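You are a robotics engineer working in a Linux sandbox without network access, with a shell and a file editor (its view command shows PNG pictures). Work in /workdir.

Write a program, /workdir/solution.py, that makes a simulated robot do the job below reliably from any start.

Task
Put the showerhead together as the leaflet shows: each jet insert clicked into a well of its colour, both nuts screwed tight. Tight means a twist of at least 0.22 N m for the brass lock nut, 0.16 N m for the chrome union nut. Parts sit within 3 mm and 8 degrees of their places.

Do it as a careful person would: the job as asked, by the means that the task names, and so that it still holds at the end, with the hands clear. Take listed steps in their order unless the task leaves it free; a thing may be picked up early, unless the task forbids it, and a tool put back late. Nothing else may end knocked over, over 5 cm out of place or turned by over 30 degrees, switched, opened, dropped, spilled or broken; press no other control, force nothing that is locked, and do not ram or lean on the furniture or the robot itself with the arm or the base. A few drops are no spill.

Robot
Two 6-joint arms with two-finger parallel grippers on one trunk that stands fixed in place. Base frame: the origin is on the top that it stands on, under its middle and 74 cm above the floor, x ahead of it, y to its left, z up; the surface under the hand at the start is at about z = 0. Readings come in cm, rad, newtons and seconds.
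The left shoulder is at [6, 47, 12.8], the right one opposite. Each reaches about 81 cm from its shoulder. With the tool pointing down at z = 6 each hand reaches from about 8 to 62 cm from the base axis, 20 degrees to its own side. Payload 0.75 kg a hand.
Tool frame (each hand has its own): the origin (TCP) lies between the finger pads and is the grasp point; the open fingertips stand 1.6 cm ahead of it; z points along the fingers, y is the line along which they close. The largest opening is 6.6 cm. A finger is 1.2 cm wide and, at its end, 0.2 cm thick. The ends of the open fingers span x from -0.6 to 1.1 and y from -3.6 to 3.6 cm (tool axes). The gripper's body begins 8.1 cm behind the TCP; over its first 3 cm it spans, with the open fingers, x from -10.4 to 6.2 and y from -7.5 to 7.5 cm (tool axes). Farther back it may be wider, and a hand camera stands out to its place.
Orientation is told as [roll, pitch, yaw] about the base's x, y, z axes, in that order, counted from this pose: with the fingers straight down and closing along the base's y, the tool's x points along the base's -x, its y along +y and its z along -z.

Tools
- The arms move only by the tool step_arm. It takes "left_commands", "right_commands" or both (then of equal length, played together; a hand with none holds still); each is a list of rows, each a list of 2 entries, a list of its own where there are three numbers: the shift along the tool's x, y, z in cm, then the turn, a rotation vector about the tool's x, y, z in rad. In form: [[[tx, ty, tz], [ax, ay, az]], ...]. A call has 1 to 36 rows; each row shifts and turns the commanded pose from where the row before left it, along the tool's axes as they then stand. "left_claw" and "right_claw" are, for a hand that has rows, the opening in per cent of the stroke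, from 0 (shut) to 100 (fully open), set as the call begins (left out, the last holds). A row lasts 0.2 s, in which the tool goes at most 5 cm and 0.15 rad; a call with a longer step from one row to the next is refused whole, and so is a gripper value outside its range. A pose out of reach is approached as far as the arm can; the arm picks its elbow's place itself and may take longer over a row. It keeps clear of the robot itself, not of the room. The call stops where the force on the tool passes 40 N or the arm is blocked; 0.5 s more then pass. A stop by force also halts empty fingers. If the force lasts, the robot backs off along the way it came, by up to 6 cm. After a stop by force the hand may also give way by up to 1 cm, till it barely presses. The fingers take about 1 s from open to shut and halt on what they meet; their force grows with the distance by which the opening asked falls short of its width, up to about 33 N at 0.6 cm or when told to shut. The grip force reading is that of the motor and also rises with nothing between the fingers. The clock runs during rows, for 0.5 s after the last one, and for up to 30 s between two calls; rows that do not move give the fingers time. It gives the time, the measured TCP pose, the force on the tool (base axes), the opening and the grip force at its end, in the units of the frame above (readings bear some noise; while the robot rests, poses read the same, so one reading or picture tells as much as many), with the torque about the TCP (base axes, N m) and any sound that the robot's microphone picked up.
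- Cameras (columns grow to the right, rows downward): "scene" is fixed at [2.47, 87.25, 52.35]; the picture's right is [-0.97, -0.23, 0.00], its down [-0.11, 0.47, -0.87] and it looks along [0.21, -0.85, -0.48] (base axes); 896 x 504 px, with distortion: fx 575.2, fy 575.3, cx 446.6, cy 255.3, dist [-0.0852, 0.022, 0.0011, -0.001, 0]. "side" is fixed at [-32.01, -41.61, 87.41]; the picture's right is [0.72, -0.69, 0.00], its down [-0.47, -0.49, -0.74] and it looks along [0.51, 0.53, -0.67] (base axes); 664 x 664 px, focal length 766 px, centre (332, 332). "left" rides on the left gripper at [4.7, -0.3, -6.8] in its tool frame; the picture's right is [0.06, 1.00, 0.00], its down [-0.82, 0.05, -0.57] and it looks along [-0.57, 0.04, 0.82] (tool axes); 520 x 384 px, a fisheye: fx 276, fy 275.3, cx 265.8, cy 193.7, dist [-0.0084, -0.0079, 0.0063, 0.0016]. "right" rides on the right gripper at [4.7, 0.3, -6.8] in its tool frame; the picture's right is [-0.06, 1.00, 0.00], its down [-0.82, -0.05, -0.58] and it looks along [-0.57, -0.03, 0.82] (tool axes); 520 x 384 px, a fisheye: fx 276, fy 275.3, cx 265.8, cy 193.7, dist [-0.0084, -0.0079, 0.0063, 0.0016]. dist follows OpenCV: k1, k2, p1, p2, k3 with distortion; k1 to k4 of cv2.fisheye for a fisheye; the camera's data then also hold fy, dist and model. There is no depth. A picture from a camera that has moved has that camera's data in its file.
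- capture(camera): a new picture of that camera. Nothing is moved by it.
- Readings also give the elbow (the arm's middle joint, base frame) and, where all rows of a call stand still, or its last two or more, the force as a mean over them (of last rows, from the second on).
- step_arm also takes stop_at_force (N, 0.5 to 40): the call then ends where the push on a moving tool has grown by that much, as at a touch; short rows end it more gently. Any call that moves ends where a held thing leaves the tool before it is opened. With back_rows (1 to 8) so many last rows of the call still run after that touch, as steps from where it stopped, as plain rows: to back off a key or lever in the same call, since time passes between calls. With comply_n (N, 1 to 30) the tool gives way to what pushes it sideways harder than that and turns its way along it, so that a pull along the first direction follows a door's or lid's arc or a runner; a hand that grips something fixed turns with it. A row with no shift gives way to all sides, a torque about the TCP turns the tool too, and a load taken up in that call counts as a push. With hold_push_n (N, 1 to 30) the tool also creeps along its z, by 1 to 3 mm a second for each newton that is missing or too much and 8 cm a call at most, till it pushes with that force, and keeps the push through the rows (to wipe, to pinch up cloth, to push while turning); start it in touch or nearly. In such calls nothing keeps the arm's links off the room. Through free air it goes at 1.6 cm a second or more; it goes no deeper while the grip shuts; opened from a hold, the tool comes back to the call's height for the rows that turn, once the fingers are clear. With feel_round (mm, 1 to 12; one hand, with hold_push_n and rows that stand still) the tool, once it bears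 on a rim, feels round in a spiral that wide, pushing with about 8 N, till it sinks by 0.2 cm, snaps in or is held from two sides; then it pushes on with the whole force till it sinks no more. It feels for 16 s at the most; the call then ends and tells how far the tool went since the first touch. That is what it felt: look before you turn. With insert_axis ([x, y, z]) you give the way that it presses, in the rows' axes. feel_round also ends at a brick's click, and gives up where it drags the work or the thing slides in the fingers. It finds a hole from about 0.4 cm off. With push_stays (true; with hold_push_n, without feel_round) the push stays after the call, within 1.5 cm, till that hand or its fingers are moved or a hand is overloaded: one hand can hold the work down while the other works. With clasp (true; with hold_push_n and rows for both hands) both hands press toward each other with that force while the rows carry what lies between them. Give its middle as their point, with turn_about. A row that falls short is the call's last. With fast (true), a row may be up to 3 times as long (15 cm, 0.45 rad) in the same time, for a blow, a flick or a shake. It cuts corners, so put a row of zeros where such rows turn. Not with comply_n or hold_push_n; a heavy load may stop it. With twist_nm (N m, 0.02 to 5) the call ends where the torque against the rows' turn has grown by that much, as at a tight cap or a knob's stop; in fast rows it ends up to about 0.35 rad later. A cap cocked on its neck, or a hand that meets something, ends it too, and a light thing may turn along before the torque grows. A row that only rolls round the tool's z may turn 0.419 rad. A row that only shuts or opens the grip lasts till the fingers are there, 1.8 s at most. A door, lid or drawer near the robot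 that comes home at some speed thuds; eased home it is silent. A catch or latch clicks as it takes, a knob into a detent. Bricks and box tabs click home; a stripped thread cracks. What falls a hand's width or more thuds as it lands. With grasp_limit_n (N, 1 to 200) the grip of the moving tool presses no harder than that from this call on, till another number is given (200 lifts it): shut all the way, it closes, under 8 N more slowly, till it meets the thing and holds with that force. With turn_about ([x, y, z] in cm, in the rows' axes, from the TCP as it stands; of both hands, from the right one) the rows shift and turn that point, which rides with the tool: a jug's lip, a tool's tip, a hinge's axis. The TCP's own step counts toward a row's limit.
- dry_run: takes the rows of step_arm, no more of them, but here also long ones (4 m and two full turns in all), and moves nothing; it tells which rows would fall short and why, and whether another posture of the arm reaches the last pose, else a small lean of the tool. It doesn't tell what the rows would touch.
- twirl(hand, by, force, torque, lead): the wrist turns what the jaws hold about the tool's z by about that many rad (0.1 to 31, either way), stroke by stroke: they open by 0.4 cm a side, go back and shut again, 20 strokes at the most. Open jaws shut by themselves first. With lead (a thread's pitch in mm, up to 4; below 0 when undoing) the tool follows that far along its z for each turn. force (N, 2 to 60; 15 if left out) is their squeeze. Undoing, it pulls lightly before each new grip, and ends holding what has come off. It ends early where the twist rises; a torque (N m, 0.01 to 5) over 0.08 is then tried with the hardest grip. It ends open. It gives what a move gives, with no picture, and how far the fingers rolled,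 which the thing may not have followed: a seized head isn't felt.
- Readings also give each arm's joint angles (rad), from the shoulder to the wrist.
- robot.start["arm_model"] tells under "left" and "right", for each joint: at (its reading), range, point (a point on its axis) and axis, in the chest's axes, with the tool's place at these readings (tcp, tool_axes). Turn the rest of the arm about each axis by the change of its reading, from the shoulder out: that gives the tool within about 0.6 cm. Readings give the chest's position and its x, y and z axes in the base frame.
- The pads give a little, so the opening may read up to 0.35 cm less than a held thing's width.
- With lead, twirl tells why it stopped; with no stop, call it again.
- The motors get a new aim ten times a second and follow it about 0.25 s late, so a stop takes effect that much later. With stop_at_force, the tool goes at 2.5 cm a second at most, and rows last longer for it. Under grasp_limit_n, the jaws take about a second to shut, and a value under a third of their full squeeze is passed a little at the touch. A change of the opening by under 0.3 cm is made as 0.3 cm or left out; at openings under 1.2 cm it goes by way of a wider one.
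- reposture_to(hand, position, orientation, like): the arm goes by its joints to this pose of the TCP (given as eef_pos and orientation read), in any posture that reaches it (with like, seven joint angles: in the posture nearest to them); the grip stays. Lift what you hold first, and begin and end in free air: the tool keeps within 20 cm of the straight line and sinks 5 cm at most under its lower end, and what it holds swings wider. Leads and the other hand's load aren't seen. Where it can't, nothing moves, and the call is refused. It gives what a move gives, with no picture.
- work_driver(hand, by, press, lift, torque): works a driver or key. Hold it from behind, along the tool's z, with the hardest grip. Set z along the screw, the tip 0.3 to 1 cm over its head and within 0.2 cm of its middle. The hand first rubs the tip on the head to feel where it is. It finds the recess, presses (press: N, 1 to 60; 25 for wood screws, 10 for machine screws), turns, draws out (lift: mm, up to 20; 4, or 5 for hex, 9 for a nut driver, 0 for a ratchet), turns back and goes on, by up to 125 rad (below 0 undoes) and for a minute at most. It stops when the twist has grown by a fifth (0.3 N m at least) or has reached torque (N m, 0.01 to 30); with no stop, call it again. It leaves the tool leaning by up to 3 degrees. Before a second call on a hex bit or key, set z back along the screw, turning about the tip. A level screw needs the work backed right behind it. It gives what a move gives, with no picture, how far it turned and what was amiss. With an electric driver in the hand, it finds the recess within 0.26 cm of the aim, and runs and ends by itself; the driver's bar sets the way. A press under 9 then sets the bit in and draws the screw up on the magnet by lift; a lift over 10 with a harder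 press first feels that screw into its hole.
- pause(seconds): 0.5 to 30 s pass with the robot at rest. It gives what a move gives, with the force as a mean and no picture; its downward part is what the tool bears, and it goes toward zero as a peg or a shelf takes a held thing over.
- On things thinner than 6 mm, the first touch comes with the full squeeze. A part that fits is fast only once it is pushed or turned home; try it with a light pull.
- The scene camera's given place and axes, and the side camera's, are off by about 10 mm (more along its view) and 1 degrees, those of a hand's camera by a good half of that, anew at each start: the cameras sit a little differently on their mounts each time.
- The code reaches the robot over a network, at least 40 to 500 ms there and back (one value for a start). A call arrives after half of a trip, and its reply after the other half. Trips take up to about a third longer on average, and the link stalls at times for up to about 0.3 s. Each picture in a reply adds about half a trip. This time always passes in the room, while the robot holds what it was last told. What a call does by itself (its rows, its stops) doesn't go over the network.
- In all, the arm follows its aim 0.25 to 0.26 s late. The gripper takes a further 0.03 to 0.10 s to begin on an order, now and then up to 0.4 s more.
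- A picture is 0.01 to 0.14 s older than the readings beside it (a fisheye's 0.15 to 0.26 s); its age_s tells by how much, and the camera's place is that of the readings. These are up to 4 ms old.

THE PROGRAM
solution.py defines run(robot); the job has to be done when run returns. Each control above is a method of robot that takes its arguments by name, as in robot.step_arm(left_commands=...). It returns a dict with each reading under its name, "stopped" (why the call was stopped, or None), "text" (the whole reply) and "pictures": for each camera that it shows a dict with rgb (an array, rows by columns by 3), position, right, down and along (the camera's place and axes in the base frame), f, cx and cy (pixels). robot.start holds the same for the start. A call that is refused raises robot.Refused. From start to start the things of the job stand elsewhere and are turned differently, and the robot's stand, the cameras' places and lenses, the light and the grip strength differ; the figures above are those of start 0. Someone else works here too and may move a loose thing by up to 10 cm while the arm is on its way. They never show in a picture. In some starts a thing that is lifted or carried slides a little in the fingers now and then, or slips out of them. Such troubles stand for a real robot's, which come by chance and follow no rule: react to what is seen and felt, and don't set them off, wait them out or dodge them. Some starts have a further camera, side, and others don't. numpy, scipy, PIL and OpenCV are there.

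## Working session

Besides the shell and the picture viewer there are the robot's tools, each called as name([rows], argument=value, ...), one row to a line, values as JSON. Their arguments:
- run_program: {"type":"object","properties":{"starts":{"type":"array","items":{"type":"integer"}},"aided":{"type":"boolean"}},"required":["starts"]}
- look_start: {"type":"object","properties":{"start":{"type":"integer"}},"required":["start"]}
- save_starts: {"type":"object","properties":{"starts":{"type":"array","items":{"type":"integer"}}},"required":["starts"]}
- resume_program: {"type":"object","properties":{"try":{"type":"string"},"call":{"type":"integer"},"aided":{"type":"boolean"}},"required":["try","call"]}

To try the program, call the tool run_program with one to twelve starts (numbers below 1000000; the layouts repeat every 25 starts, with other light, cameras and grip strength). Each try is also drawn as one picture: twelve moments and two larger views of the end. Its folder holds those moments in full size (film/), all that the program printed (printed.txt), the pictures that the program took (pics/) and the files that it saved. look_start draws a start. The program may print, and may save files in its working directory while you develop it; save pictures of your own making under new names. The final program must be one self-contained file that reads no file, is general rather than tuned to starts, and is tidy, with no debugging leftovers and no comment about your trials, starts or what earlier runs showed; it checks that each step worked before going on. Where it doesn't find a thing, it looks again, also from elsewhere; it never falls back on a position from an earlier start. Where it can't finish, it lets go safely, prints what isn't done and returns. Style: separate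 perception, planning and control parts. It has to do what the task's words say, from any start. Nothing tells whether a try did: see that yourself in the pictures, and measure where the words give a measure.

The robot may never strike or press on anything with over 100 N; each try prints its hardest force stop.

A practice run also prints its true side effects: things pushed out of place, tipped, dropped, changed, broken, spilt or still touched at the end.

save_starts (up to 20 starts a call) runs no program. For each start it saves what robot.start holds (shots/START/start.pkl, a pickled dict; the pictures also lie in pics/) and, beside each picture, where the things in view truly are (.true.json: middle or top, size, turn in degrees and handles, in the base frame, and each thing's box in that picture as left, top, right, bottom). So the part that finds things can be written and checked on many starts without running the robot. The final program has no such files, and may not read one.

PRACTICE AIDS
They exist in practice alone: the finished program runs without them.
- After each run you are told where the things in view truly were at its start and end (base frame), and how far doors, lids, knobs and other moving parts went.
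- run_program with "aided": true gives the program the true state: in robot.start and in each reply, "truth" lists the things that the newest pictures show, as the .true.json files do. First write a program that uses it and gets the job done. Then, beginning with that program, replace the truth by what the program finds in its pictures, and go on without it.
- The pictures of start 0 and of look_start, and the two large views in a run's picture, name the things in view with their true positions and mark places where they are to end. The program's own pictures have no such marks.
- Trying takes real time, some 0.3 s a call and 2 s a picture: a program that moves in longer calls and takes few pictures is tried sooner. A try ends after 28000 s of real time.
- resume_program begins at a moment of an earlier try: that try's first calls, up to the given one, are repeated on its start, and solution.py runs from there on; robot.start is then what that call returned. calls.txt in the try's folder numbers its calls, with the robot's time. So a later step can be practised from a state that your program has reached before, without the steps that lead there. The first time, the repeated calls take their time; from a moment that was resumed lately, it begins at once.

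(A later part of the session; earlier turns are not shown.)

```bash
cd /workdir; python3 -c "
import json,glob
for i in [2,13]:
    th={}
    for f in glob.glob(f'shots/{i}/pics/*.true.json'):
        for t in json.load(open(f))['things']:
            th[(t['name'],tuple(t.get('centre',[])))]=t
    print('--',i,len(th))
    for k in sorted(th):
        t=dict(th[k]); t.pop('box',0); 
        if 't-shirt' not in t['name']: print(*t.values())
import pickle
for i in range(25):
    d=pickle.load(open(f'shots/{i}/start.pkl','rb'))
    print(i,d['left_eef_pos'],d['right_eef_pos'],d['arm_model']['left']['point'][0],d['arm_model']['right']['point'][0],d['chest position'],d['pictures']['scene']['position'],d['pictures']['side']['position'] if 'side' in d['pictures'] else None, d['pictures']['left']['f'],d['pictures']['left']['cx'])
"
```

```text
-- 2 16
back shell [39.2, -11.5, 3.3] [14.0, 14.0, 4.7] -90.0 0 [0.9, 5.6]
blue work board [33.0, 10.0, 1.1] [62.0, 27.0, 2.2] -90.0 0 [0.0, 2.2]
brass lock nut [29.2, 22.8, 2.2] [3.8, 3.8, 2.6] 117.0 0 [0.9, 3.5]
brass swivel [27.5, 30.8, 3.1] [2.4, 2.4, 4.4] -2.0 0 [0.9, 5.3]
chrome union nut [22.1, 39.5, 2.5] [3.8, 3.8, 3.2] -134.0 0 [0.9, 4.1]
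face plate [33.1, 10.0, 4.6] [14.0, 16.2, 7.4] -90.0 0 [0.9, 8.3]
green jet insert [20.3, 16.3, 1.9] [2.4, 2.4, 1.9] -31.0 0 [0.9, 2.8]
green jet insert [23.0, -19.3, 1.9] [2.4, 2.4, 1.9] 143.0 0 [0.9, 2.8]
green jet insert [28.8, -2.9, 1.9] [2.4, 2.4, 1.9] 134.0 0 [0.9, 2.8]
orange jet insert [17.8, 6.3, 1.2] [2.4, 2.4, 1.9] -90.0 90 [-0.5, 2.8]
orange jet insert [18.5, 1.1, 1.4] [2.4, 2.4, 1.9] 86.0 32 [-0.1, 2.9]
orange jet insert [31.0, -22.1, 1.4] [2.4, 2.4, 1.9] -151.0 29 [-0.3, 3.0]
red strainer [15.4, 22.7, 0.7] [2.3, 2.3, 1.4] -1.0 0 [0.0, 1.4]
rubber washer [41.5, 22.5, 2.1] [3.3, 3.3, 0.5] -90.0 0 [1.8, 2.3]
showerhead leaflet [60.8, 16.5, 13.3] [42.0, 19.3, 26.5] -89.0 0 [0.0, 26.5]
spreader disc [39.0, 32.5, 1.8] [12.0, 12.0, 1.8] -90.0 0 [0.9, 2.7]
-- 13 16
back shell [39.2, -11.5, 3.3] [14.0, 14.0, 4.7] -90.0 0 [0.9, 5.6]
blue work board [33.0, 10.0, 1.1] [62.0, 27.0, 2.2] -90.0 0 [0.0, 2.2]
brass lock nut [19.6, 28.1, 2.2] [3.8, 3.8, 2.6] 71.0 0 [0.9, 3.5]
brass swivel [27.7, 40.9, 3.1] [2.4, 2.4, 4.4] 100.0 0 [0.9, 5.3]
chrome union nut [17.8, 34.3, 2.1] [3.8, 3.8, 3.2] 108.0 17 [-0.2, 4.3]
face plate [33.1, 10.0, 4.6] [14.0, 16.2, 7.4] -90.0 0 [0.9, 8.3]
green jet insert [17.2, 10.6, 1.2] [2.4, 2.4, 1.9] 92.0 90 [-0.2, 2.6]
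green jet insert [21.5, -19.0, 1.9] [2.4, 2.4, 1.9] 47.0 0 [0.9, 2.8]
green jet insert [22.0, 14.8, 1.9] [2.4, 2.4, 1.9] -91.0 0 [0.9, 2.8]
orange jet insert [11.8, -9.6, 1.0] [2.4, 2.4, 1.9] 16.0 0 [0.0, 1.9]
orange jet insert [18.4, -6.2, 1.4] [2.4, 2.4, 1.9] 171.0 31 [-0.1, 2.9]
orange jet insert [30.4, -23.9, 1.2] [2.4, 2.4, 1.9] -178.0 90 [-0.5, 2.8]
red strainer [25.1, 35.9, 1.6] [2.3, 2.3, 1.4] -102.0 0 [0.9, 2.3]
rubber washer [41.5, 22.5, 2.1] [3.3, 3.3, 0.5] -90.0 0 [1.8, 2.3]
spreader disc [39.0, 32.5, 1.8] [12.0, 12.0, 1.8] -90.0 0 [0.9, 2.7]
0 [32.96, 46.37, 34.84] [39.53, -47.06, 20.31] [6.0, 47.0, -4.8] [6.0, -47.0, -4.8] [-0.01, -0.0, 12.8] [ 2.47 87.25 52.35] [-32.01 -41.61  87.41] 276.0 265.8
1 [35.66, 39.29, 25.6] [39.54, -47.04, 20.32] [6.0, 47.0, -4.8] [6.0, -47.0, -4.8] [0.0, -0.0, 12.79] [-78.56 -87.38  37.2 ] [-17.31 -46.61  95.4 ] 276.0 265.8
2 [31.06, 28.07, 27.63] [28.77, -2.83, 22.15] [6.0, 47.0, -4.8] [6.0, -47.0, -4.8] [-0.0, 0.01, 12.79] [-32.89 -47.68  47.63] [45.55 75.76 62.05] 276.0 265.8
3 [27.29, 31.73, 33.33] [39.54, -47.04, 20.34] [6.0, 47.0, -4.8] [6.0, -47.0, -4.8] [0.02, 0.01, 12.79] [-34.42 -69.07  55.19] [ 56.08 -67.55  80.09] 276.0 265.8
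4 [32.39, 35.9, 32.93] [39.54, -46.96, 20.33] [6.0, 47.0, -4.8] [6.0, -47.0, -4.8] [-0.01, -0.0, 12.79] [80.79 69.36 48.09] [-17.38 -73.69 114.48] 276.0 265.8
5 [31.44, 48.48, 26.48] [39.58, -46.94, 20.32] [6.0, 47.0, -4.8] [6.0, -47.0, -4.8] [-0.01, -0.01, 12.79] [-28.82 -72.24  48.65] [-7.62 50.51 95.03] 276.0 265.8
6 [33.15, 46.53, 24.56] [39.56, -46.94, 20.34] [6.0, 47.0, -4.8] [6.0, -47.0, -4.8] [-0.0, 0.0, 12.79] [-54.39 -97.86  56.72] [-64.3  -95.35 130.06] 276.0 265.8
7 [28.55, 37.83, 33.1] [39.56, -47.07, 20.33] [6.0, 47.0, -4.8] [6.0, -47.0, -4.8] [0.01, 0.01, 12.79] [64.53 81.81 40.66] [-30.32 -62.22  71.09] 276.0 265.8
8 [25.31, 36.54, 34.14] [39.54, -47.1, 20.35] [6.0, 47.0, -4.8] [6.0, -47.0, -4.8] [0.01, 0.0, 12.79] [-66.96 -90.07  49.81] [81.47 38.16 72.7 ] 276.0 265.8
9 [33.08, 47.01, 26.98] [28.89, 0.14, 22.14] [6.0, 47.0, -4.8] [6.0, -47.0, -4.8] [-0.01, 0.01, 12.8] [ 14.55 -72.01  37.89] [ 84.41 -25.32  68.16] 276.0 265.8
10 [33.16, 47.51, 27.69] [39.6, -46.96, 20.33] [6.0, 47.0, -4.8] [6.0, -47.0, -4.8] [0.0, -0.01, 12.8] [-33.4  -67.6   56.56] [-14.54  60.96  85.91] 276.0 265.8
11 [33.92, 43.99, 28.61] [39.56, -46.93, 20.38] [6.0, 47.0, -4.8] [6.0, -47.0, -4.8] [-0.01, -0.01, 12.8] [-56.14 -95.36  51.54] [-27.49 -75.38 109.99] 276.0 265.8
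12 [30.9, 33.37, 29.65] [39.54, -46.94, 20.33] [6.0, 47.0, -4.8] [6.0, -47.0, -4.8] [-0.01, 0.0, 12.81] [ 14.14 -92.52  33.19] [-28.6  -53.36  77.38] 276.0 265.8
13 [29.6, 33.68, 26.48] [39.57, -47.0, 20.35] [6.0, 47.0, -4.8] [6.0, -47.0, -4.8] [-0.01, -0.02, 12.8] [ -97.35 -107.48   61.95] [-12.79 -39.75  93.4 ] 276.0 265.8
14 [29.03, 30.15, 28.44] [39.57, -47.02, 20.35] [6.0, 47.0, -4.8] [6.0, -47.0, -4.8] [0.01, 0.0, 12.79] [57.04 82.24 48.03] [-17.37 -64.75  78.33] 276.0 265.8
15 [36.04, 32.65, 29.62] [39.59, -47.05, 20.35] [6.0, 47.0, -4.8] [6.0, -47.0, -4.8] [0.01, -0.01, 12.8] [64.   82.19 47.99] [-32.42 -53.15  72.23] 276.0 265.8
16 [26.4, 40.16, 31.91] [39.55, -47.11, 20.37] [6.0, 47.0, -4.8] [6.0, -47.0, -4.8] [0.01, -0.01, 12.81] [-62.61 -91.78  43.89] [-8.64 47.95 88.83] 276.0 265.8
17 [28.94, 44.14, 26.56] [39.58, -47.06, 20.36] [6.0, 47.0, -4.8] [6.0, -47.0, -4.8] [-0.02, 0.01, 12.8] [ 12.76 -89.1   43.45] [-20.67 -49.87  83.15] 276.0 265.8
18 [28.79, 30.37, 30.53] [28.88, -0.29, 22.14] [6.0, 47.0, -4.8] [6.0, -47.0, -4.8] [-0.01, 0.01, 12.81] [-29.64 -51.83  42.15] [-30.86 -36.77 115.98] 276.0 265.8
19 [39.35, 26.78, 22.29] [28.8, -2.47, 22.16] [6.0, 47.0, -4.8] [6.0, -47.0, -4.8] [0.0, -0.01, 12.79] [ 75.19 -49.62  44.75] [-44.37  79.45  85.06] 276.0 265.8
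20 [40.46, 37.8, 26.53] [39.58, -47.02, 20.35] [6.0, 47.0, -4.8] [6.0, -47.0, -4.8] [-0.0, 0.01, 12.79] [ 77.36 -74.74  33.79] [-33.27 -68.11 113.45] 276.0 265.8
21 [38.82, 35.17, 24.5] [28.87, -1.45, 22.14] [6.0, 47.0, -4.8] [6.0, -47.0, -4.8] [0.01, 0.01, 12.81] [29.59 93.58 41.67] [-53.73  94.99 131.82] 276.0 265.8
22 [32.78, 32.52, 28.28] [39.55, -46.96, 20.35] [6.0, 47.0, -4.8] [6.0, -47.0, -4.8] [0.01, 0.01, 12.79] [ 5.68 86.28 48.95] [-19.   -62.92  77.77] 276.0 265.8
23 [41.56, 42.38, 27.27] [28.88, -1.59, 22.09] [6.0, 47.0, -4.8] [6.0, -47.0, -4.8] [-0.01, 0.01, 12.8] [-34.7  -54.48  36.06] [-52.29 -92.61 119.84] 276.0 265.8
24 [33.04, 40.0, 29.98] [39.54, -47.08, 20.35] [6.0, 47.0, -4.8] [6.0, -47.0, -4.8] [0.01, -0.01, 12.79] [-29.94 -70.7   42.26] [ -9.09 -76.24 115.88] 276.0 265.8
```

View /workdir/runs/003_start13/pics/000_side.png

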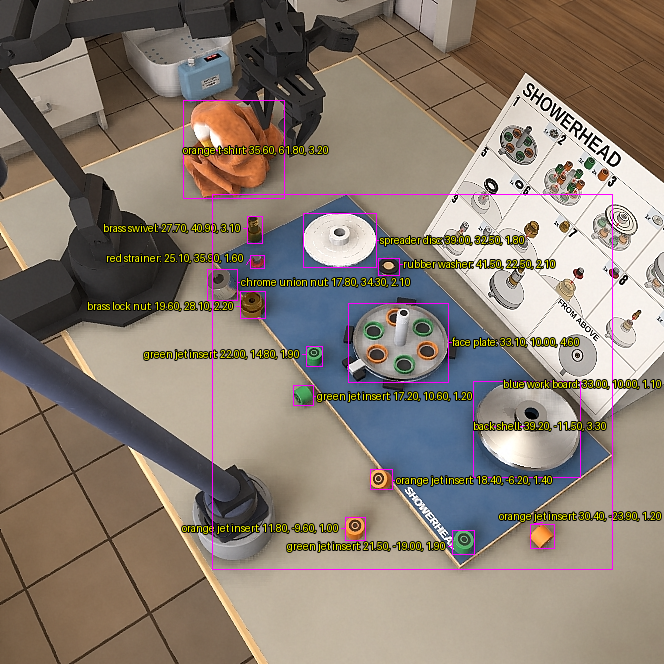

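View /workdir/runs/003_start13/pics/000_left.png

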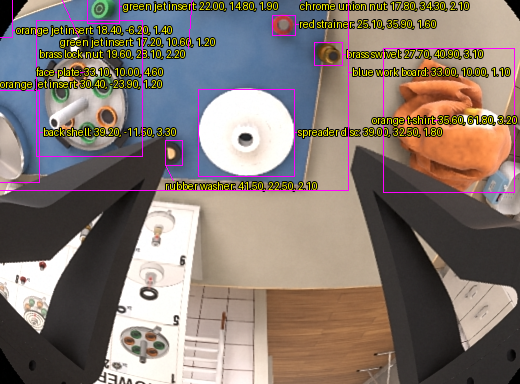

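```bash
cd /workdir; cat > solution.py <<'EOF'
import numpy as np, os, sys, time, pickle
from scipy.spatial.transform import Rotation as Rot
R0=np.diag([-1.,1,-1])
def pose(r,h): return np.array(r[h+'_eef_pos'],float), Rot.from_euler('xyz',r[h+'_orientation']).as_matrix()@R0
def run(robot):
    print(os.getcwd(), os.path.exists('/workdir/shots'), [m for m in dir(robot) if not m.startswith('_')])
    r=robot.start
    print(r.keys())
    cmd={h:pose(r,h) for h in ('left','right')}
    def go(h,p,R,claw=None,hold=2):
        p0,Ra=cmd[h]; p=np.array(p,float)
        rv=Rot.from_matrix(Ra.T@R).as_rotvec()
        n=int(max(1,np.ceil(np.linalg.norm(p-p0)/3),np.ceil(np.linalg.norm(rv)/0.14)))
        rows=[];Rc=Ra
        for i in range(n):
            rows.append([(Rc.T@(p-p0)/n).tolist(),(rv/n).tolist()]); Rc=Rc@Rot.from_rotvec(rv/n).as_matrix()
        rows+=[[[0,0,0],[0,0,0]]]*hold
        kw={h+'_commands':rows}
        if claw is not None: kw[h+'_claw']=claw
        t=time.time()
        r=robot.step_arm(**kw)
        cmd[h]=(p,R)
        pm,Rm=pose(r,h)
        print(h,p,'err',(pm-p).round(2),np.degrees(Rot.from_matrix(Rm@R.T).as_rotvec()).round(2),r['stopped'],list(r.get('pictures',{})),r['time_s'],r[h+'_contact_force'],round(time.time()-t,2))
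        return r
    def Rz(y,p=0): return Rot.from_euler('z',y,degrees=True).as_matrix()@Rot.from_euler('y',p,degrees=True).as_matrix()@R0
    r=go('left',[28,25,25],Rz(0)); print(r['text']); print(r.keys())
    c=robot.capture(camera='left'); print(c['text'],c.keys())
    for p,y,pt in [([28,10,20],0,0),([33,10,14],0,0),([33,10,14],0,25),([33,10,14],-45,0),([36,22.5,8],0,0),([34,32.5,8],0,0),([19.5,35.9,7],0,0),([16.9,25,9],0,0),([17,14,7],0,0),([30.5,44.8,7],0,0)]:
        go('left',p,Rz(y,pt)); c=robot.capture(camera='left')
    go('left',[30,45,20],Rz(0),claw=0); c=robot.capture(camera='left')
    for p,y,pt in [([28,-12,22],0,0),([34,-11.5,11],0,0),([19,-14.8,6],0,0)]:
        go('right',p,Rz(y,pt)); c=robot.capture(camera='right')
    print(c.get('truth'))
EOF
```

```text
(no output)
```

run_program(starts=[0], aided=true)

```text
start 0: the program ran to its end; ended at 34 s after 30 calls; force stops 0; side effects: none; picture: runs/004_start0/film.png
truly, at the start (base frame, cm): spreader disc middle [34.0, 32.5, 1.8], turned -90.0 degrees; back shell middle [34.2, -11.5, 3.3], turned -90.0 degrees; rubber washer middle [36.5, 22.5, 2.1], turned -90.0 degrees; red strainer middle [16.5, 28.4, 1.6], turned 33.0 degrees; brass swivel middle [16.9, 23.8, 3.1], turned 108.0 degrees; orange jet insert middle [7.9, 1.3, 1.0], turned 72.0 degrees; green jet insert middle [17.1, 16.2, 1.9], turned -18.0 degrees; orange jet insert middle [16.2, -8.7, 1.9], turned -176.0 degrees; green jet insert middle [21.9, -19.2, 1.9], turned -28.0 degrees; orange jet insert middle [19.0, -14.8, 1.9], turned -90.0 degrees; green jet insert middle [15.8, 10.8, 1.9], turned -116.0 degrees; brass lock nut middle [19.5, 35.9, 2.2], turned -145.0 degrees; chrome union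 nut middle [30.5, 44.8, 1.6], turned 92.0 degrees; orange t-shirt middle [30.6, 61.8, 3.2], its own corners (two of the hem, then the upper outer ends) [[31.0, 53.9, 0.1], [30.2, 61.1, 0.1], [40.4, 66.7, 0.1], [22.9, 56.3, 0.1]], the middle of its top edge [32.9, 70.2, 0.5], 20% lying open
truly, at the end (base frame, cm): spreader disc middle [34.0, 32.5, 1.8], turned -90.0 degrees; back shell middle [34.2, -11.5, 3.3], turned -90.0 degrees; rubber washer middle [36.5, 22.5, 2.1], turned -90.0 degrees; red strainer middle [16.5, 28.4, 1.6], turned 33.0 degrees; brass swivel middle [16.9, 23.8, 3.1], turned 108.0 degrees; orange jet insert middle [7.9, 1.3, 1.0], turned 72.0 degrees; green jet insert middle [17.1, 16.2, 1.9], turned -18.0 degrees; orange jet insert middle [16.2, -8.7, 1.9], turned -176.0 degrees; green jet insert middle [21.9, -19.2, 1.9], turned -28.0 degrees; orange jet insert middle [19.0, -14.8, 1.9], turned -90.0 degrees; green jet insert middle [15.8, 10.8, 1.9], turned -116.0 degrees; brass lock nut middle [19.5, 35.9, 2.2], turned -145.0 degrees; chrome union nut middle [30.5, 44.8, 1.6], turned 92.0 degrees; orange t-shirt middle [30.6, 61.8, 3.2], its own corners (two of the hem, then the upper outer ends) [[31.0, 53.9, 0.1], [30.2, 61.1, 0.1], [40.4, 66.7, 0.1], [22.9, 56.3, 0.1]], the middle of its top edge [32.9, 70.2, 0.5], 20% lying open; blue work board middle [28.0, 10.0, 1.1], turned -90.0 degrees; face plate middle [28.1, 10.0, 4.6], turned -90.0 degrees
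.5  11. ] err [ 0.03 -0.1   0.46] [-0.29 -0.4   0.11] None [] 31.6 [0.2, 0.2, 1.0] 1.56
right [ 19.  -14.8   6. ] err [ 0.31 -0.17 -0.63] [-1.32 -0.11 -0.  ] None [] 33.9 [2.1, 3.3, 0.0] 1.82
[{'name': 'spreader disc', 'centre': [34.0, 32.5, 1.8], 'size': [12.0, 12.0, 1.8], 'yaw': -90.0, 'tilt': 0, 'foot_top_z': [0.9, 2.7]}, {'name': 'back shell', 'centre': [34.2, -11.5, 3.3], 'size': [14.0, 14.0, 4.7], 'yaw': -90.0, 'tilt': 0, 'foot_top_z': [0.9, 5.6]}, {'name': 'rubber washer', 'centre': [36.5, 22.5, 2.1], 'size': [3.3, 3.3, 0.5], 'yaw': -90.0, 'tilt': 0, 'foot_top_z': [1.8, 2.3]}, {'name': 'red strainer', 'centre': [16.5, 28.4, 1.6], 'size': [2.3, 2.3, 1.4], 'yaw': 33.0, 'tilt': 0, 'foot_top_z': [0.9, 2.3]}, {'name': 'brass swivel', 'centre': [16.9, 23.8, 3.1], 'size': [2.4, 2.4, 4.4], 'yaw': 108.0, 'tilt': 0, 'foot_top_z': [0.9, 5.3]}, {'name': 'orange jet insert', 'centre': [7.9, 1.3, 1.0], 'size': [2.4, 2.4, 1.9], 'yaw': 72.0, 'tilt': 0, 'foot_top_z': [0.0, 1.9]}, {'name': 'green jet insert', 'centre': [17.1, 16.2, 1.9], 'size': [2.4, 2.4, 1.9], 'yaw': -18.0, 'tilt': 0, 'foot_top_z': [0.9, 2.8]}, {'name': 'orange jet insert', 'centre': [16.2, -8.7, 1.9], 'size': [2.4, 2.4, 1.9], 'yaw': -176.0, 'tilt': 0, 'foot_top_z': [0.9, 2.8]}, {'name': 'green jet insert', 'centre': [21.9, -19.2, 1.9], 'size': [2.4, 2.4, 1.9], 'yaw': -28.0, 'tilt': 0, 'foot_top_z': [0.9, 2.8]}, {'name': 'orange jet insert', 'centre': [19.0, -14.8, 1.9], 'size': [2.4, 2.4, 1.9], 'yaw': -90.0, 'tilt': 0, 'foot_top_z': [0.9, 2.8]}, {'name': 'green jet insert', 'centre': [15.8, 10.8, 1.9], 'size': [2.4, 2.4, 1.9], 'yaw': -116.0, 'tilt': 0, 'foot_top_z': [0.9, 2.8]}, {'name': 'brass lock nut', 'centre': [19.5, 35.9, 2.2], 'size': [3.8, 3.8, 2.6], 'yaw': -145.0, 'tilt': 0, 'foot_top_z': [0.9, 3.5]}, {'name':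 'chrome union nut', 'centre': [30.5, 44.8, 1.6], 'size': [3.8, 3.8, 3.2], 'yaw': 92.0, 'tilt': 0, 'foot_top_z': [0.0, 3.2]}, {'name': 'orange t-shirt', 'centre': [30.6, 61.8, 3.2], 'corners': [[42.3, 66.5, 0.8], [35.0, 71.7, 0.2], [20.6, 54.7, 0.3], [25.5, 51.7, 0.4]], 'top_z': 11.1, 'own_corners': [[31.0, 53.9, 0.1], [30.2, 61.1, 0.1], [40.4, 66.7, 0.1], [22.9, 56.3, 0.1]], 'lies_open': 0.2, 'neck': [32.9, 70.2, 0.5]}, {'name': 'blue work board', 'centre': [28.0, 10.0, 1.1], 'size': [62.0, 27.0, 2.2], 'yaw': -90.0, 'tilt': 0, 'foot_top_z': [0.0, 2.2]}, {'name': 'face plate', 'centre': [28.1, 10.0, 4.6], 'size': [14.0, 16.2, 7.4], 'yaw': -90.0, 'tilt': 0, 'foot_top_z': [0.9, 8.3]}]
```

```bash
cd /workdir/runs/004_start0; ls . pics; cut -c1-400 printed.txt | head -70; head -5 calls.txt | cut -c1-300
```

```text
.:
calls.txt
film
film.png
pics
printed.txt
solution.py

pics:
000_left.json
000_left.png
000_right.json
000_right.png
000_scene.json
000_scene.png
000_side.json
000_side.png
002_left.json
002_left.png
004_left.json
004_left.png
007_left.json
007_left.png
009_left.json
009_left.png
012_left.json
012_left.png
014_left.json
014_left.png
016_left.json
016_left.png
019_left.json
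019_left.png
021_left.json
021_left.png
023_left.json
023_left.png
026_left.json
026_left.png
028_left.json
028_left.png
031_right.json
031_right.png
033_right.json
033_right.png
035_right.json
035_right.png
/workdir/runs/004_start0 True ['Refused', 'start']
dict_keys(['stopped', 'text', 'time_s', 'left_eef_pos', 'left_orientation', 'left_contact_force', 'left_torque', 'left_gripper_width', 'left_finger_force', 'left_joint angles', 'left_elbow', 'right_eef_pos', 'right_orientation', 'right_contact_force', 'right_torque', 'right_gripper_width', 'right_finger_force', 'right_joint angles', 'right_elbow', 'chest position', 'chest axes', 'truth', 'pictures
left [28. 25. 25.] err [-0.02 -0.1   0.29] [ 0.   -0.4   0.17] None [] 2.8 [0.1, -0.1, 1.7] 2.41
time_s: 2.8
left_eef_pos: [27.98, 24.9, 25.29]
left_orientation: [0.0, -0.007, 0.003]
left_contact_force: [0.1, -0.1, 1.7]
left_mean force: [0.21, 0.19, 0.92]
left_torque: [0.0, 0.04, -0.03]
left_gripper_width: 6.59
left_finger_force: 0.1
left_joint angles: [0.791, -0.157, 0.0, 1.665, -0.003, 1.63, 0.792]
left_elbow: [6.81, 46.2, 43.4]
right_eef_pos: [39.53, -47.05, 20.31]
right_orientation: [-0.002, 0.016, -0.002]
right_contact_force: [0.4, -0.6, 1.0]
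right_mean force: [0.32, 0.09, 0.29]
right_torque: [0.0, -0.02, 0.0]
right_gripper_width: 6.59
right_finger_force: 0.2
right_joint angles: [0.0, -0.066, 0.0, 1.731, -0.002, 1.492, 0.002]
right_elbow: [10.0, -47.03, 43.08]
left joints allow a turn about the tool's z of: [3.84, -2.269]
chest position: [-0.01, -0.0, 12.8]
chest axes: [[1.0, 0.0, 0.0], [0.0, 1.0, 0.0], [0.0, 0.0, 1.0]]
dict_keys(['stopped', 'text', 'time_s', 'left_eef_pos', 'left_orientation', 'left_contact_force', 'left_mean force', 'left_torque', 'left_gripper_width', 'left_finger_force', 'left_joint angles', 'left_elbow', 'right_eef_pos', 'right_orientation', 'right_contact_force', 'right_mean force', 'right_torque', 'right_gripper_width', 'right_finger_force', 'right_joint angles', 'right_elbow', "left joint
taken dict_keys(['stopped', 'text', 'taken', 'truth', 'pictures'])
left [28. 10. 20.] err [-0.02  0.28 -0.34] [0.92 0.12 0.11] None [] 5.0 [-1.8, 2.8, -1.2] 2.21
left [33. 10. 14.] err [ 0.03 -0.07  0.15] [ 0.29 -0.29  0.23] None [] 6.6 [-0.9, -0.5, 1.3] 1.87
left [33. 10. 14.] err [ 0.05  0.21 -0.25] [ 0.88 -0.3  -0.01] None [] 8.4 [-1.8, 2.9, 0.6] 1.64
left [33. 10. 14.] err [ 0.21  0.04 -1.03] [1.42 0.45 0.59] None [] 10.9 [2.6, -2.6, 0.3] 2.02
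left [36.  22.5  8. ] err [ 0.24  0.08 -0.6 ] [ 1.2   0.57 -0.29] None [] 13.1 [1.2, -1.4, -0.4] 1.91
left [34.  32.5  8. ] err [ 0.02 -0.03 -0.19] [ 0.8   0.52 -0.  ] None [] 14.9 [1.7, -0.9, -0.1] 1.57
left [19.5 35.9  7. ] err [ 0.15  0.18 -0.03] [ 0.29 -0.29 -0.11] None [] 16.9 [1.1, -0.9, -0.6] 1.88
left [16.9 25.   9. ] err [-0.03  0.35 -0.19] [ 0.57 -0.17  0.  ] None [] 18.7 [-0.4, 1.7, -0.4] 1.5
left [17. 14.  7.] err [ 0.18  0.5  -0.23] [ 0.8  -0.29 -0.11] None [] 20.6 [-1.0, 2.0, -1.5] 1.61
left [30.5 44.8  7. ] err [-0.27  0.14 -0.11] [ 0.17  0.4  -0.12] None [] 24.0 [-1.3, 0.1, -0.3] 2.71
left [30. 45. 20.] err [-0.19  0.09 -0.49] [ 0.29  0.74 -0.12] None [] 26.0 [0.1, -0.1, -1.6] 1.49
right [ 28. -12.  22.] err [-0.19 -0.23 -0.19] [-0.69 -0.12  0.11] None [] 29.6 [-2.3, -2.5, -2.0] 2.91
right [ 34.  -11.5  11. ] err [ 0.03 -0.1   0.46] [-0.29 -0.4   0.11] None [] 31.6 [0.2, 0.2, 1.0] 1.56
right [ 19.  -14.8   6. ] err [ 0.31 -0.17 -0.63] [-1.32 -0.11 -0.  ] None [] 33.9 [2.1, 3.3, 0.0] 1.82
[{'name': 'spreader disc', 'centre': [34.0, 32.5, 1.8], 'size': [12.0, 12.0, 1.8], 'yaw': -90.0, 'tilt': 0, 'foot_top_z': [0.9, 2.7]}, {'name': 'back shell', 'centre': [34.2, -11.5, 3.3], 'size': [14.0, 14.0, 4.7], 'yaw': -90.0, 'tilt': 0, 'foot_top_z': [0.9, 5.6]}, {'name': 'rubber washer', 'centre': [36.5, 22.5, 2.1], 'size': [3.3, 3.3, 0.5], 'yaw': -90.0, 'tilt': 0, 'foot_top_z': [1.8, 2.3]}, {
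1 2.8 s step_arm
2 2.8 s capture
3 5.0 s step_arm
4 5.0 s capture
5 6.6 s step_arm
```

```bash
cd /workdir; cat > mont.py <<'EOF'
import sys,cv2,numpy as np
def mont(files,out,cols=3,scale=1.0,crop=None):
    ims=[]
    for f in files:
        im=cv2.imread(f) if isinstance(f,str) else f
        if crop: im=im[crop[1]:crop[3],crop[0]:crop[2]]
        im=cv2.resize(im,None,fx=scale,fy=scale,interpolation=cv2.INTER_CUBIC if scale>1 else cv2.INTER_AREA)
        if isinstance(f,str): cv2.putText(im,f.split('/')[-1][:-4],(3,14),0,0.5,(0,255,255),1)
        ims.append(im)
    H=max(i.shape[0] for i in ims);W=max(i.shape[1] for i in ims)
    ims=[cv2.copyMakeBorder(i,0,H-i.shape[0],0,W-i.shape[1],0) for i in ims]
    while len(ims)%cols: ims.append(np.zeros_like(ims[0]))
    cv2.imwrite(out,np.vstack([np.hstack(ims[i:i+cols]) for i in range(0,len(ims),cols)]))
if __name__=='__main__':
    a=sys.argv[1:]; crop=None
    if a[3].startswith('c'): crop=[int(x) for x in a.pop(3)[1:].split(',')]
    mont(a[3:],a[0],int(a[1]),float(a[2]),crop)
EOF
P=runs/004_start0/pics; python3 mont.py v/a.png 3 1.2 $P/00{2,4,7,9}_left.png $P/01{2,4}_left.png; python3 mont.py v/b.png 3 1.2 $P/0{16,19,21,23,26,28}_left.png $P/03*_right.png
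```

```text
(no output)
```

View /workdir/v/a.png

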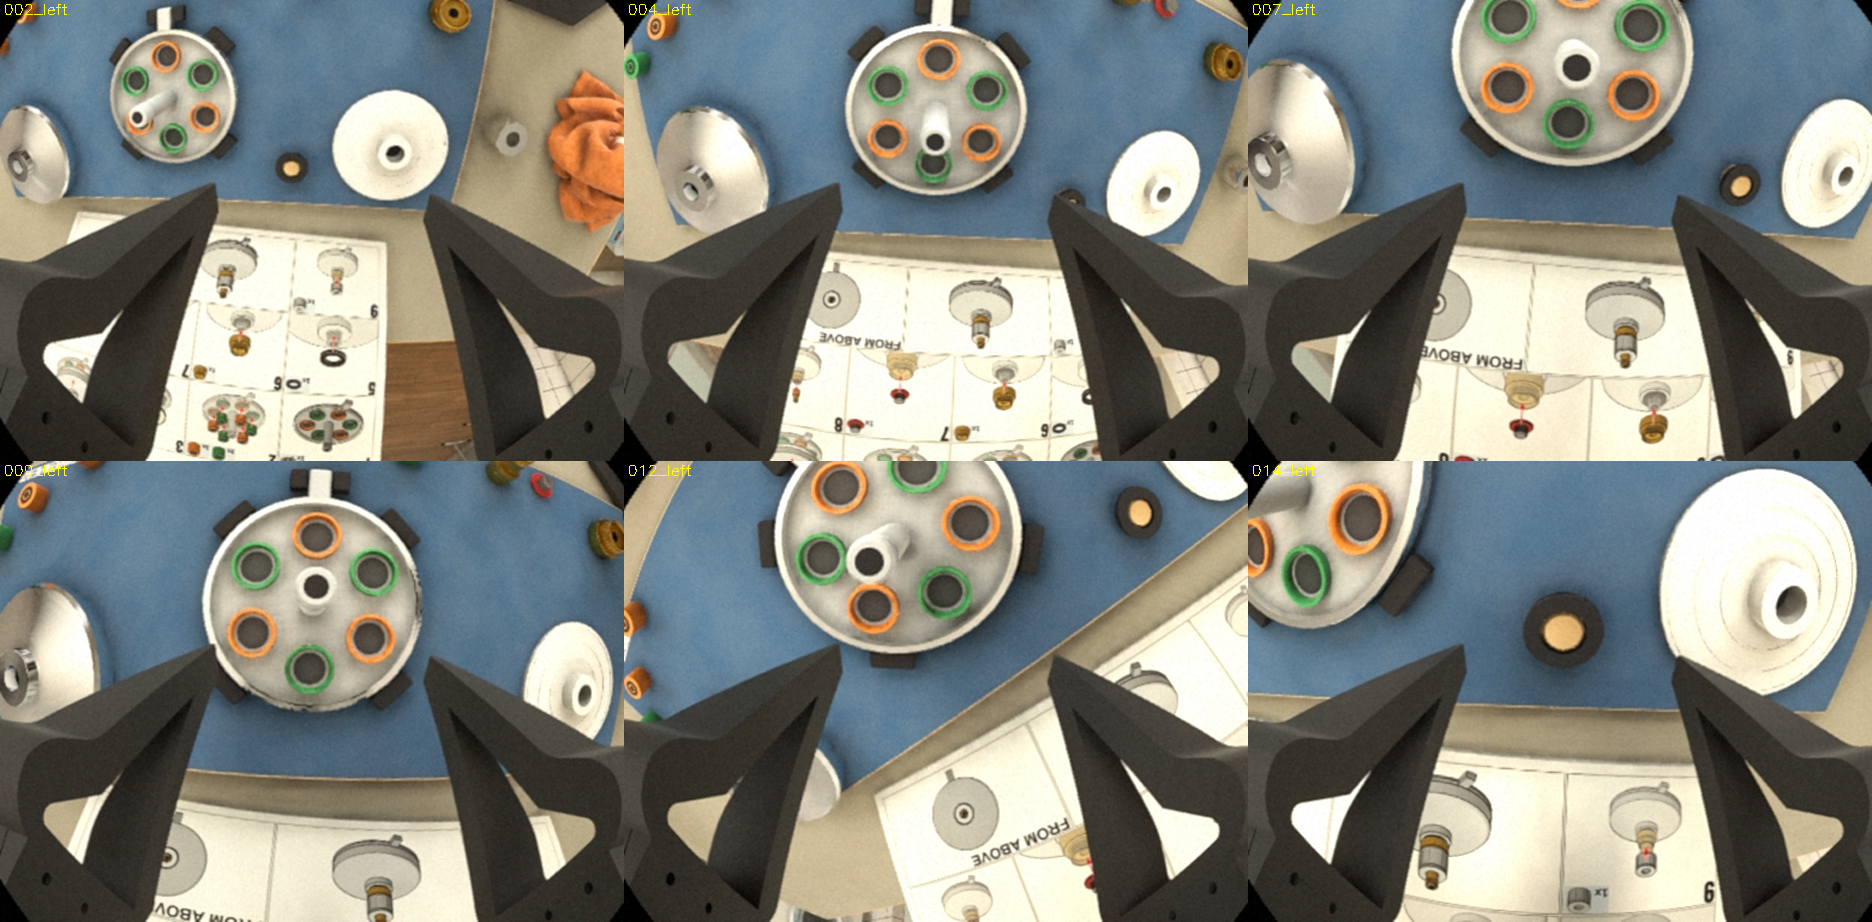

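View /workdir/v/b.png

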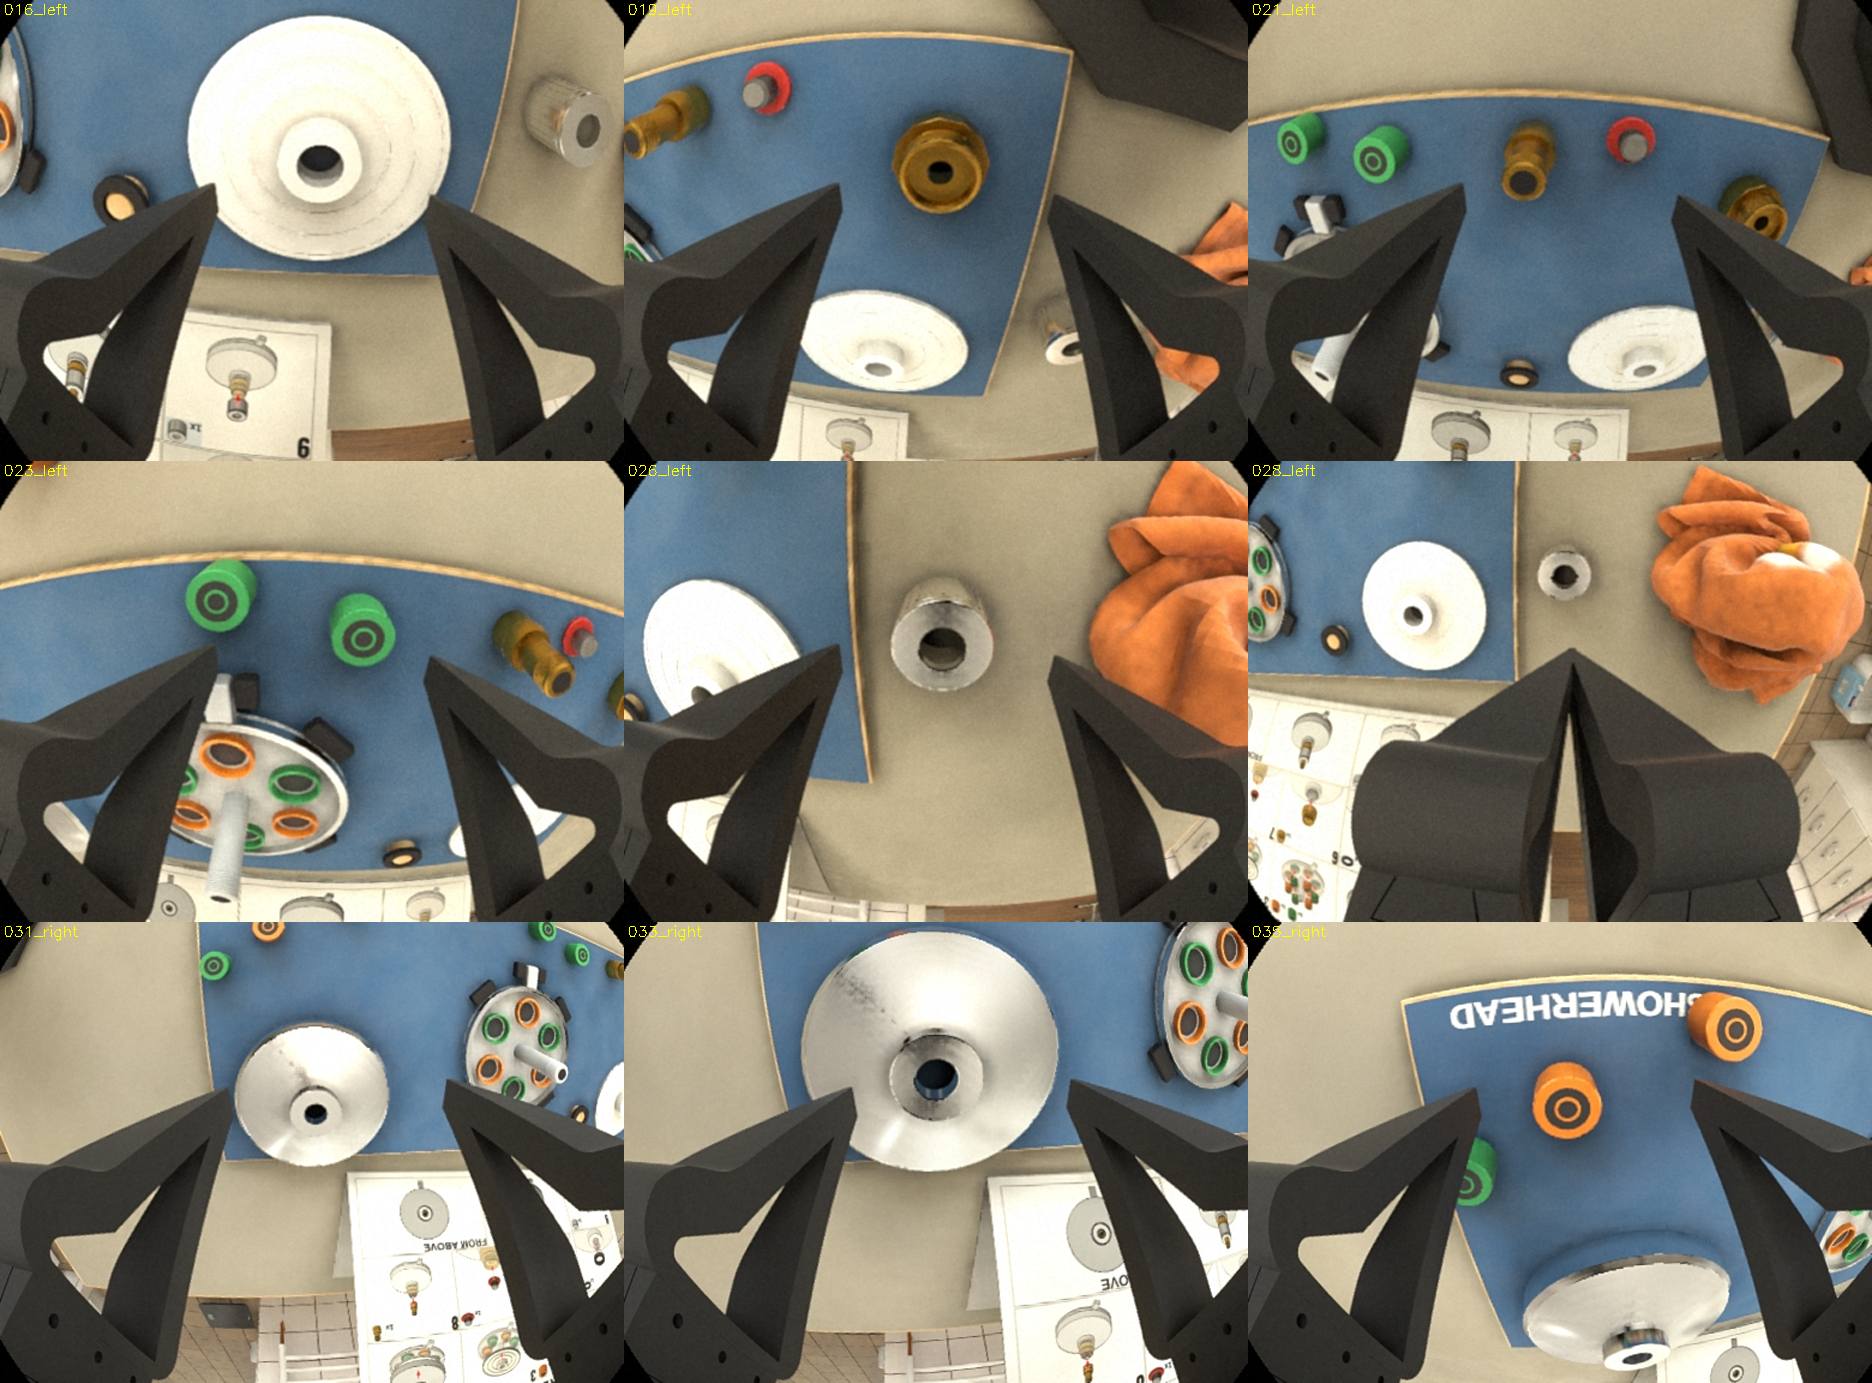

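```bash
cd /workdir
cat > ex.py <<'EOF'
import numpy as np, pickle
from scipy.spatial.transform import Rotation as Rot
R0=np.diag([-1.,1,-1])
def pose(r,h): return np.array(r[h+'_eef_pos'],float), Rot.from_euler('xyz',r[h+'_orientation']).as_matrix()@R0
def Rz(y,p=0,r=0): return Rot.from_euler('ZYX',[y,p,r],degrees=True).as_matrix()@R0
class X:
    def __init__(s,robot):
        s.robot=robot; s.r=robot.start; s.cmd={h:pose(s.r,h) for h in ('left','right')}; s.log=[]
    def rows(s,h,p,R,step=3):
        p0,Ra=s.cmd[h]; p=np.array(p,float)
        rv=Rot.from_matrix(Ra.T@R).as_rotvec()
        n=int(max(1,np.ceil(np.linalg.norm(p-p0)/step),np.ceil(np.linalg.norm(rv)/0.14)))
        rows=[];Rc=Ra
        for i in range(n):
            rows.append([(Rc.T@(p-p0)/n).tolist(),(rv/n).tolist()]); Rc=Rc@Rot.from_rotvec(rv/n).as_matrix()
        return rows
    def go(s,h,p,R=None,claw=None,hold=1,step=3,**kw):
        if R is None: R=s.cmd[h][1]
        p=np.array(p,float)
        kw[h+'_commands']=s.rows(h,p,R,step)+[[[0,0,0],[0,0,0]]]*hold
        if claw is not None: kw[h+'_claw']=claw
        r=s.r=s.robot.step_arm(**kw)
        s.cmd[h]=(p,R)
        pm,Rm=pose(r,h)
        print(h,p.round(2),'err',(pm-p).round(2),np.degrees(Rot.from_matrix(Rm@R.T).as_rotvec()).round(2),r['stopped'],r['time_s'],r[h+'_contact_force'],r[h+'_gripper_width'],r[h+'_finger_force'])
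        return r
    def cap(s,h,tag=''):
        c=s.robot.capture(camera=h); s.log.append(dict(h=h,tag=tag,pic=c['pictures'][h],r={k:v for k,v in s.r.items() if k!='pictures'},cmd=s.cmd.get(h),truth=c.get('truth')))
        return c
    def save(s): pickle.dump(dict(log=s.log,start=s.robot.start),open('log.pkl','wb'))
EOF
cat > solution.py <<'EOF'
import sys; sys.path.insert(0,'/workdir')
from ex import *
def run(robot):
    x=X(robot)
    x.go('right',[30,-35,25],Rz(0))
    x.go('left',[30,25,22],Rz(0)); x.cap('left')
    for p,y,pt,rl in [([33,10,20],0,20,0),([31,10,12],0,0,0),([31,12,12],-45,0,0),([33,12,12],-90,0,0),([33,12,12],-140,0,0),([33,12,12],-45,25,0),([30,14,12],-45,-20,0),([33,10,12],-45,0,20),([33,10,12],-45,0,-20),([30,10,12],30,0,0),([32,8,12],75,0,0),([33,22,14],-50,0,0),([33,18,25],-30,25,0)]:
        x.go('left',p,Rz(y,pt,rl)); x.cap('left')
    x.go('left',[30,40,25],Rz(0))
    for p,y,pt,rl in [([30,-5,22],0,0,0),([33,10,20],0,20,0),([31,10,12],0,0,0),([31,8,12],45,0,0),([33,8,12],90,0,0),([33,8,12],140,0,0),([33,8,12],45,25,0),([30,6,12],45,-20,0),([33,10,12],45,0,20),([33,10,12],45,0,-20),([30,10,12],-30,0,0),([33,-2,14],50,0,0),([33,2,25],30,25,0)]:
        x.go('right',p,Rz(y,pt,rl)); x.cap('right')
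    x.save()
EOF
```

```text
(no output)
```

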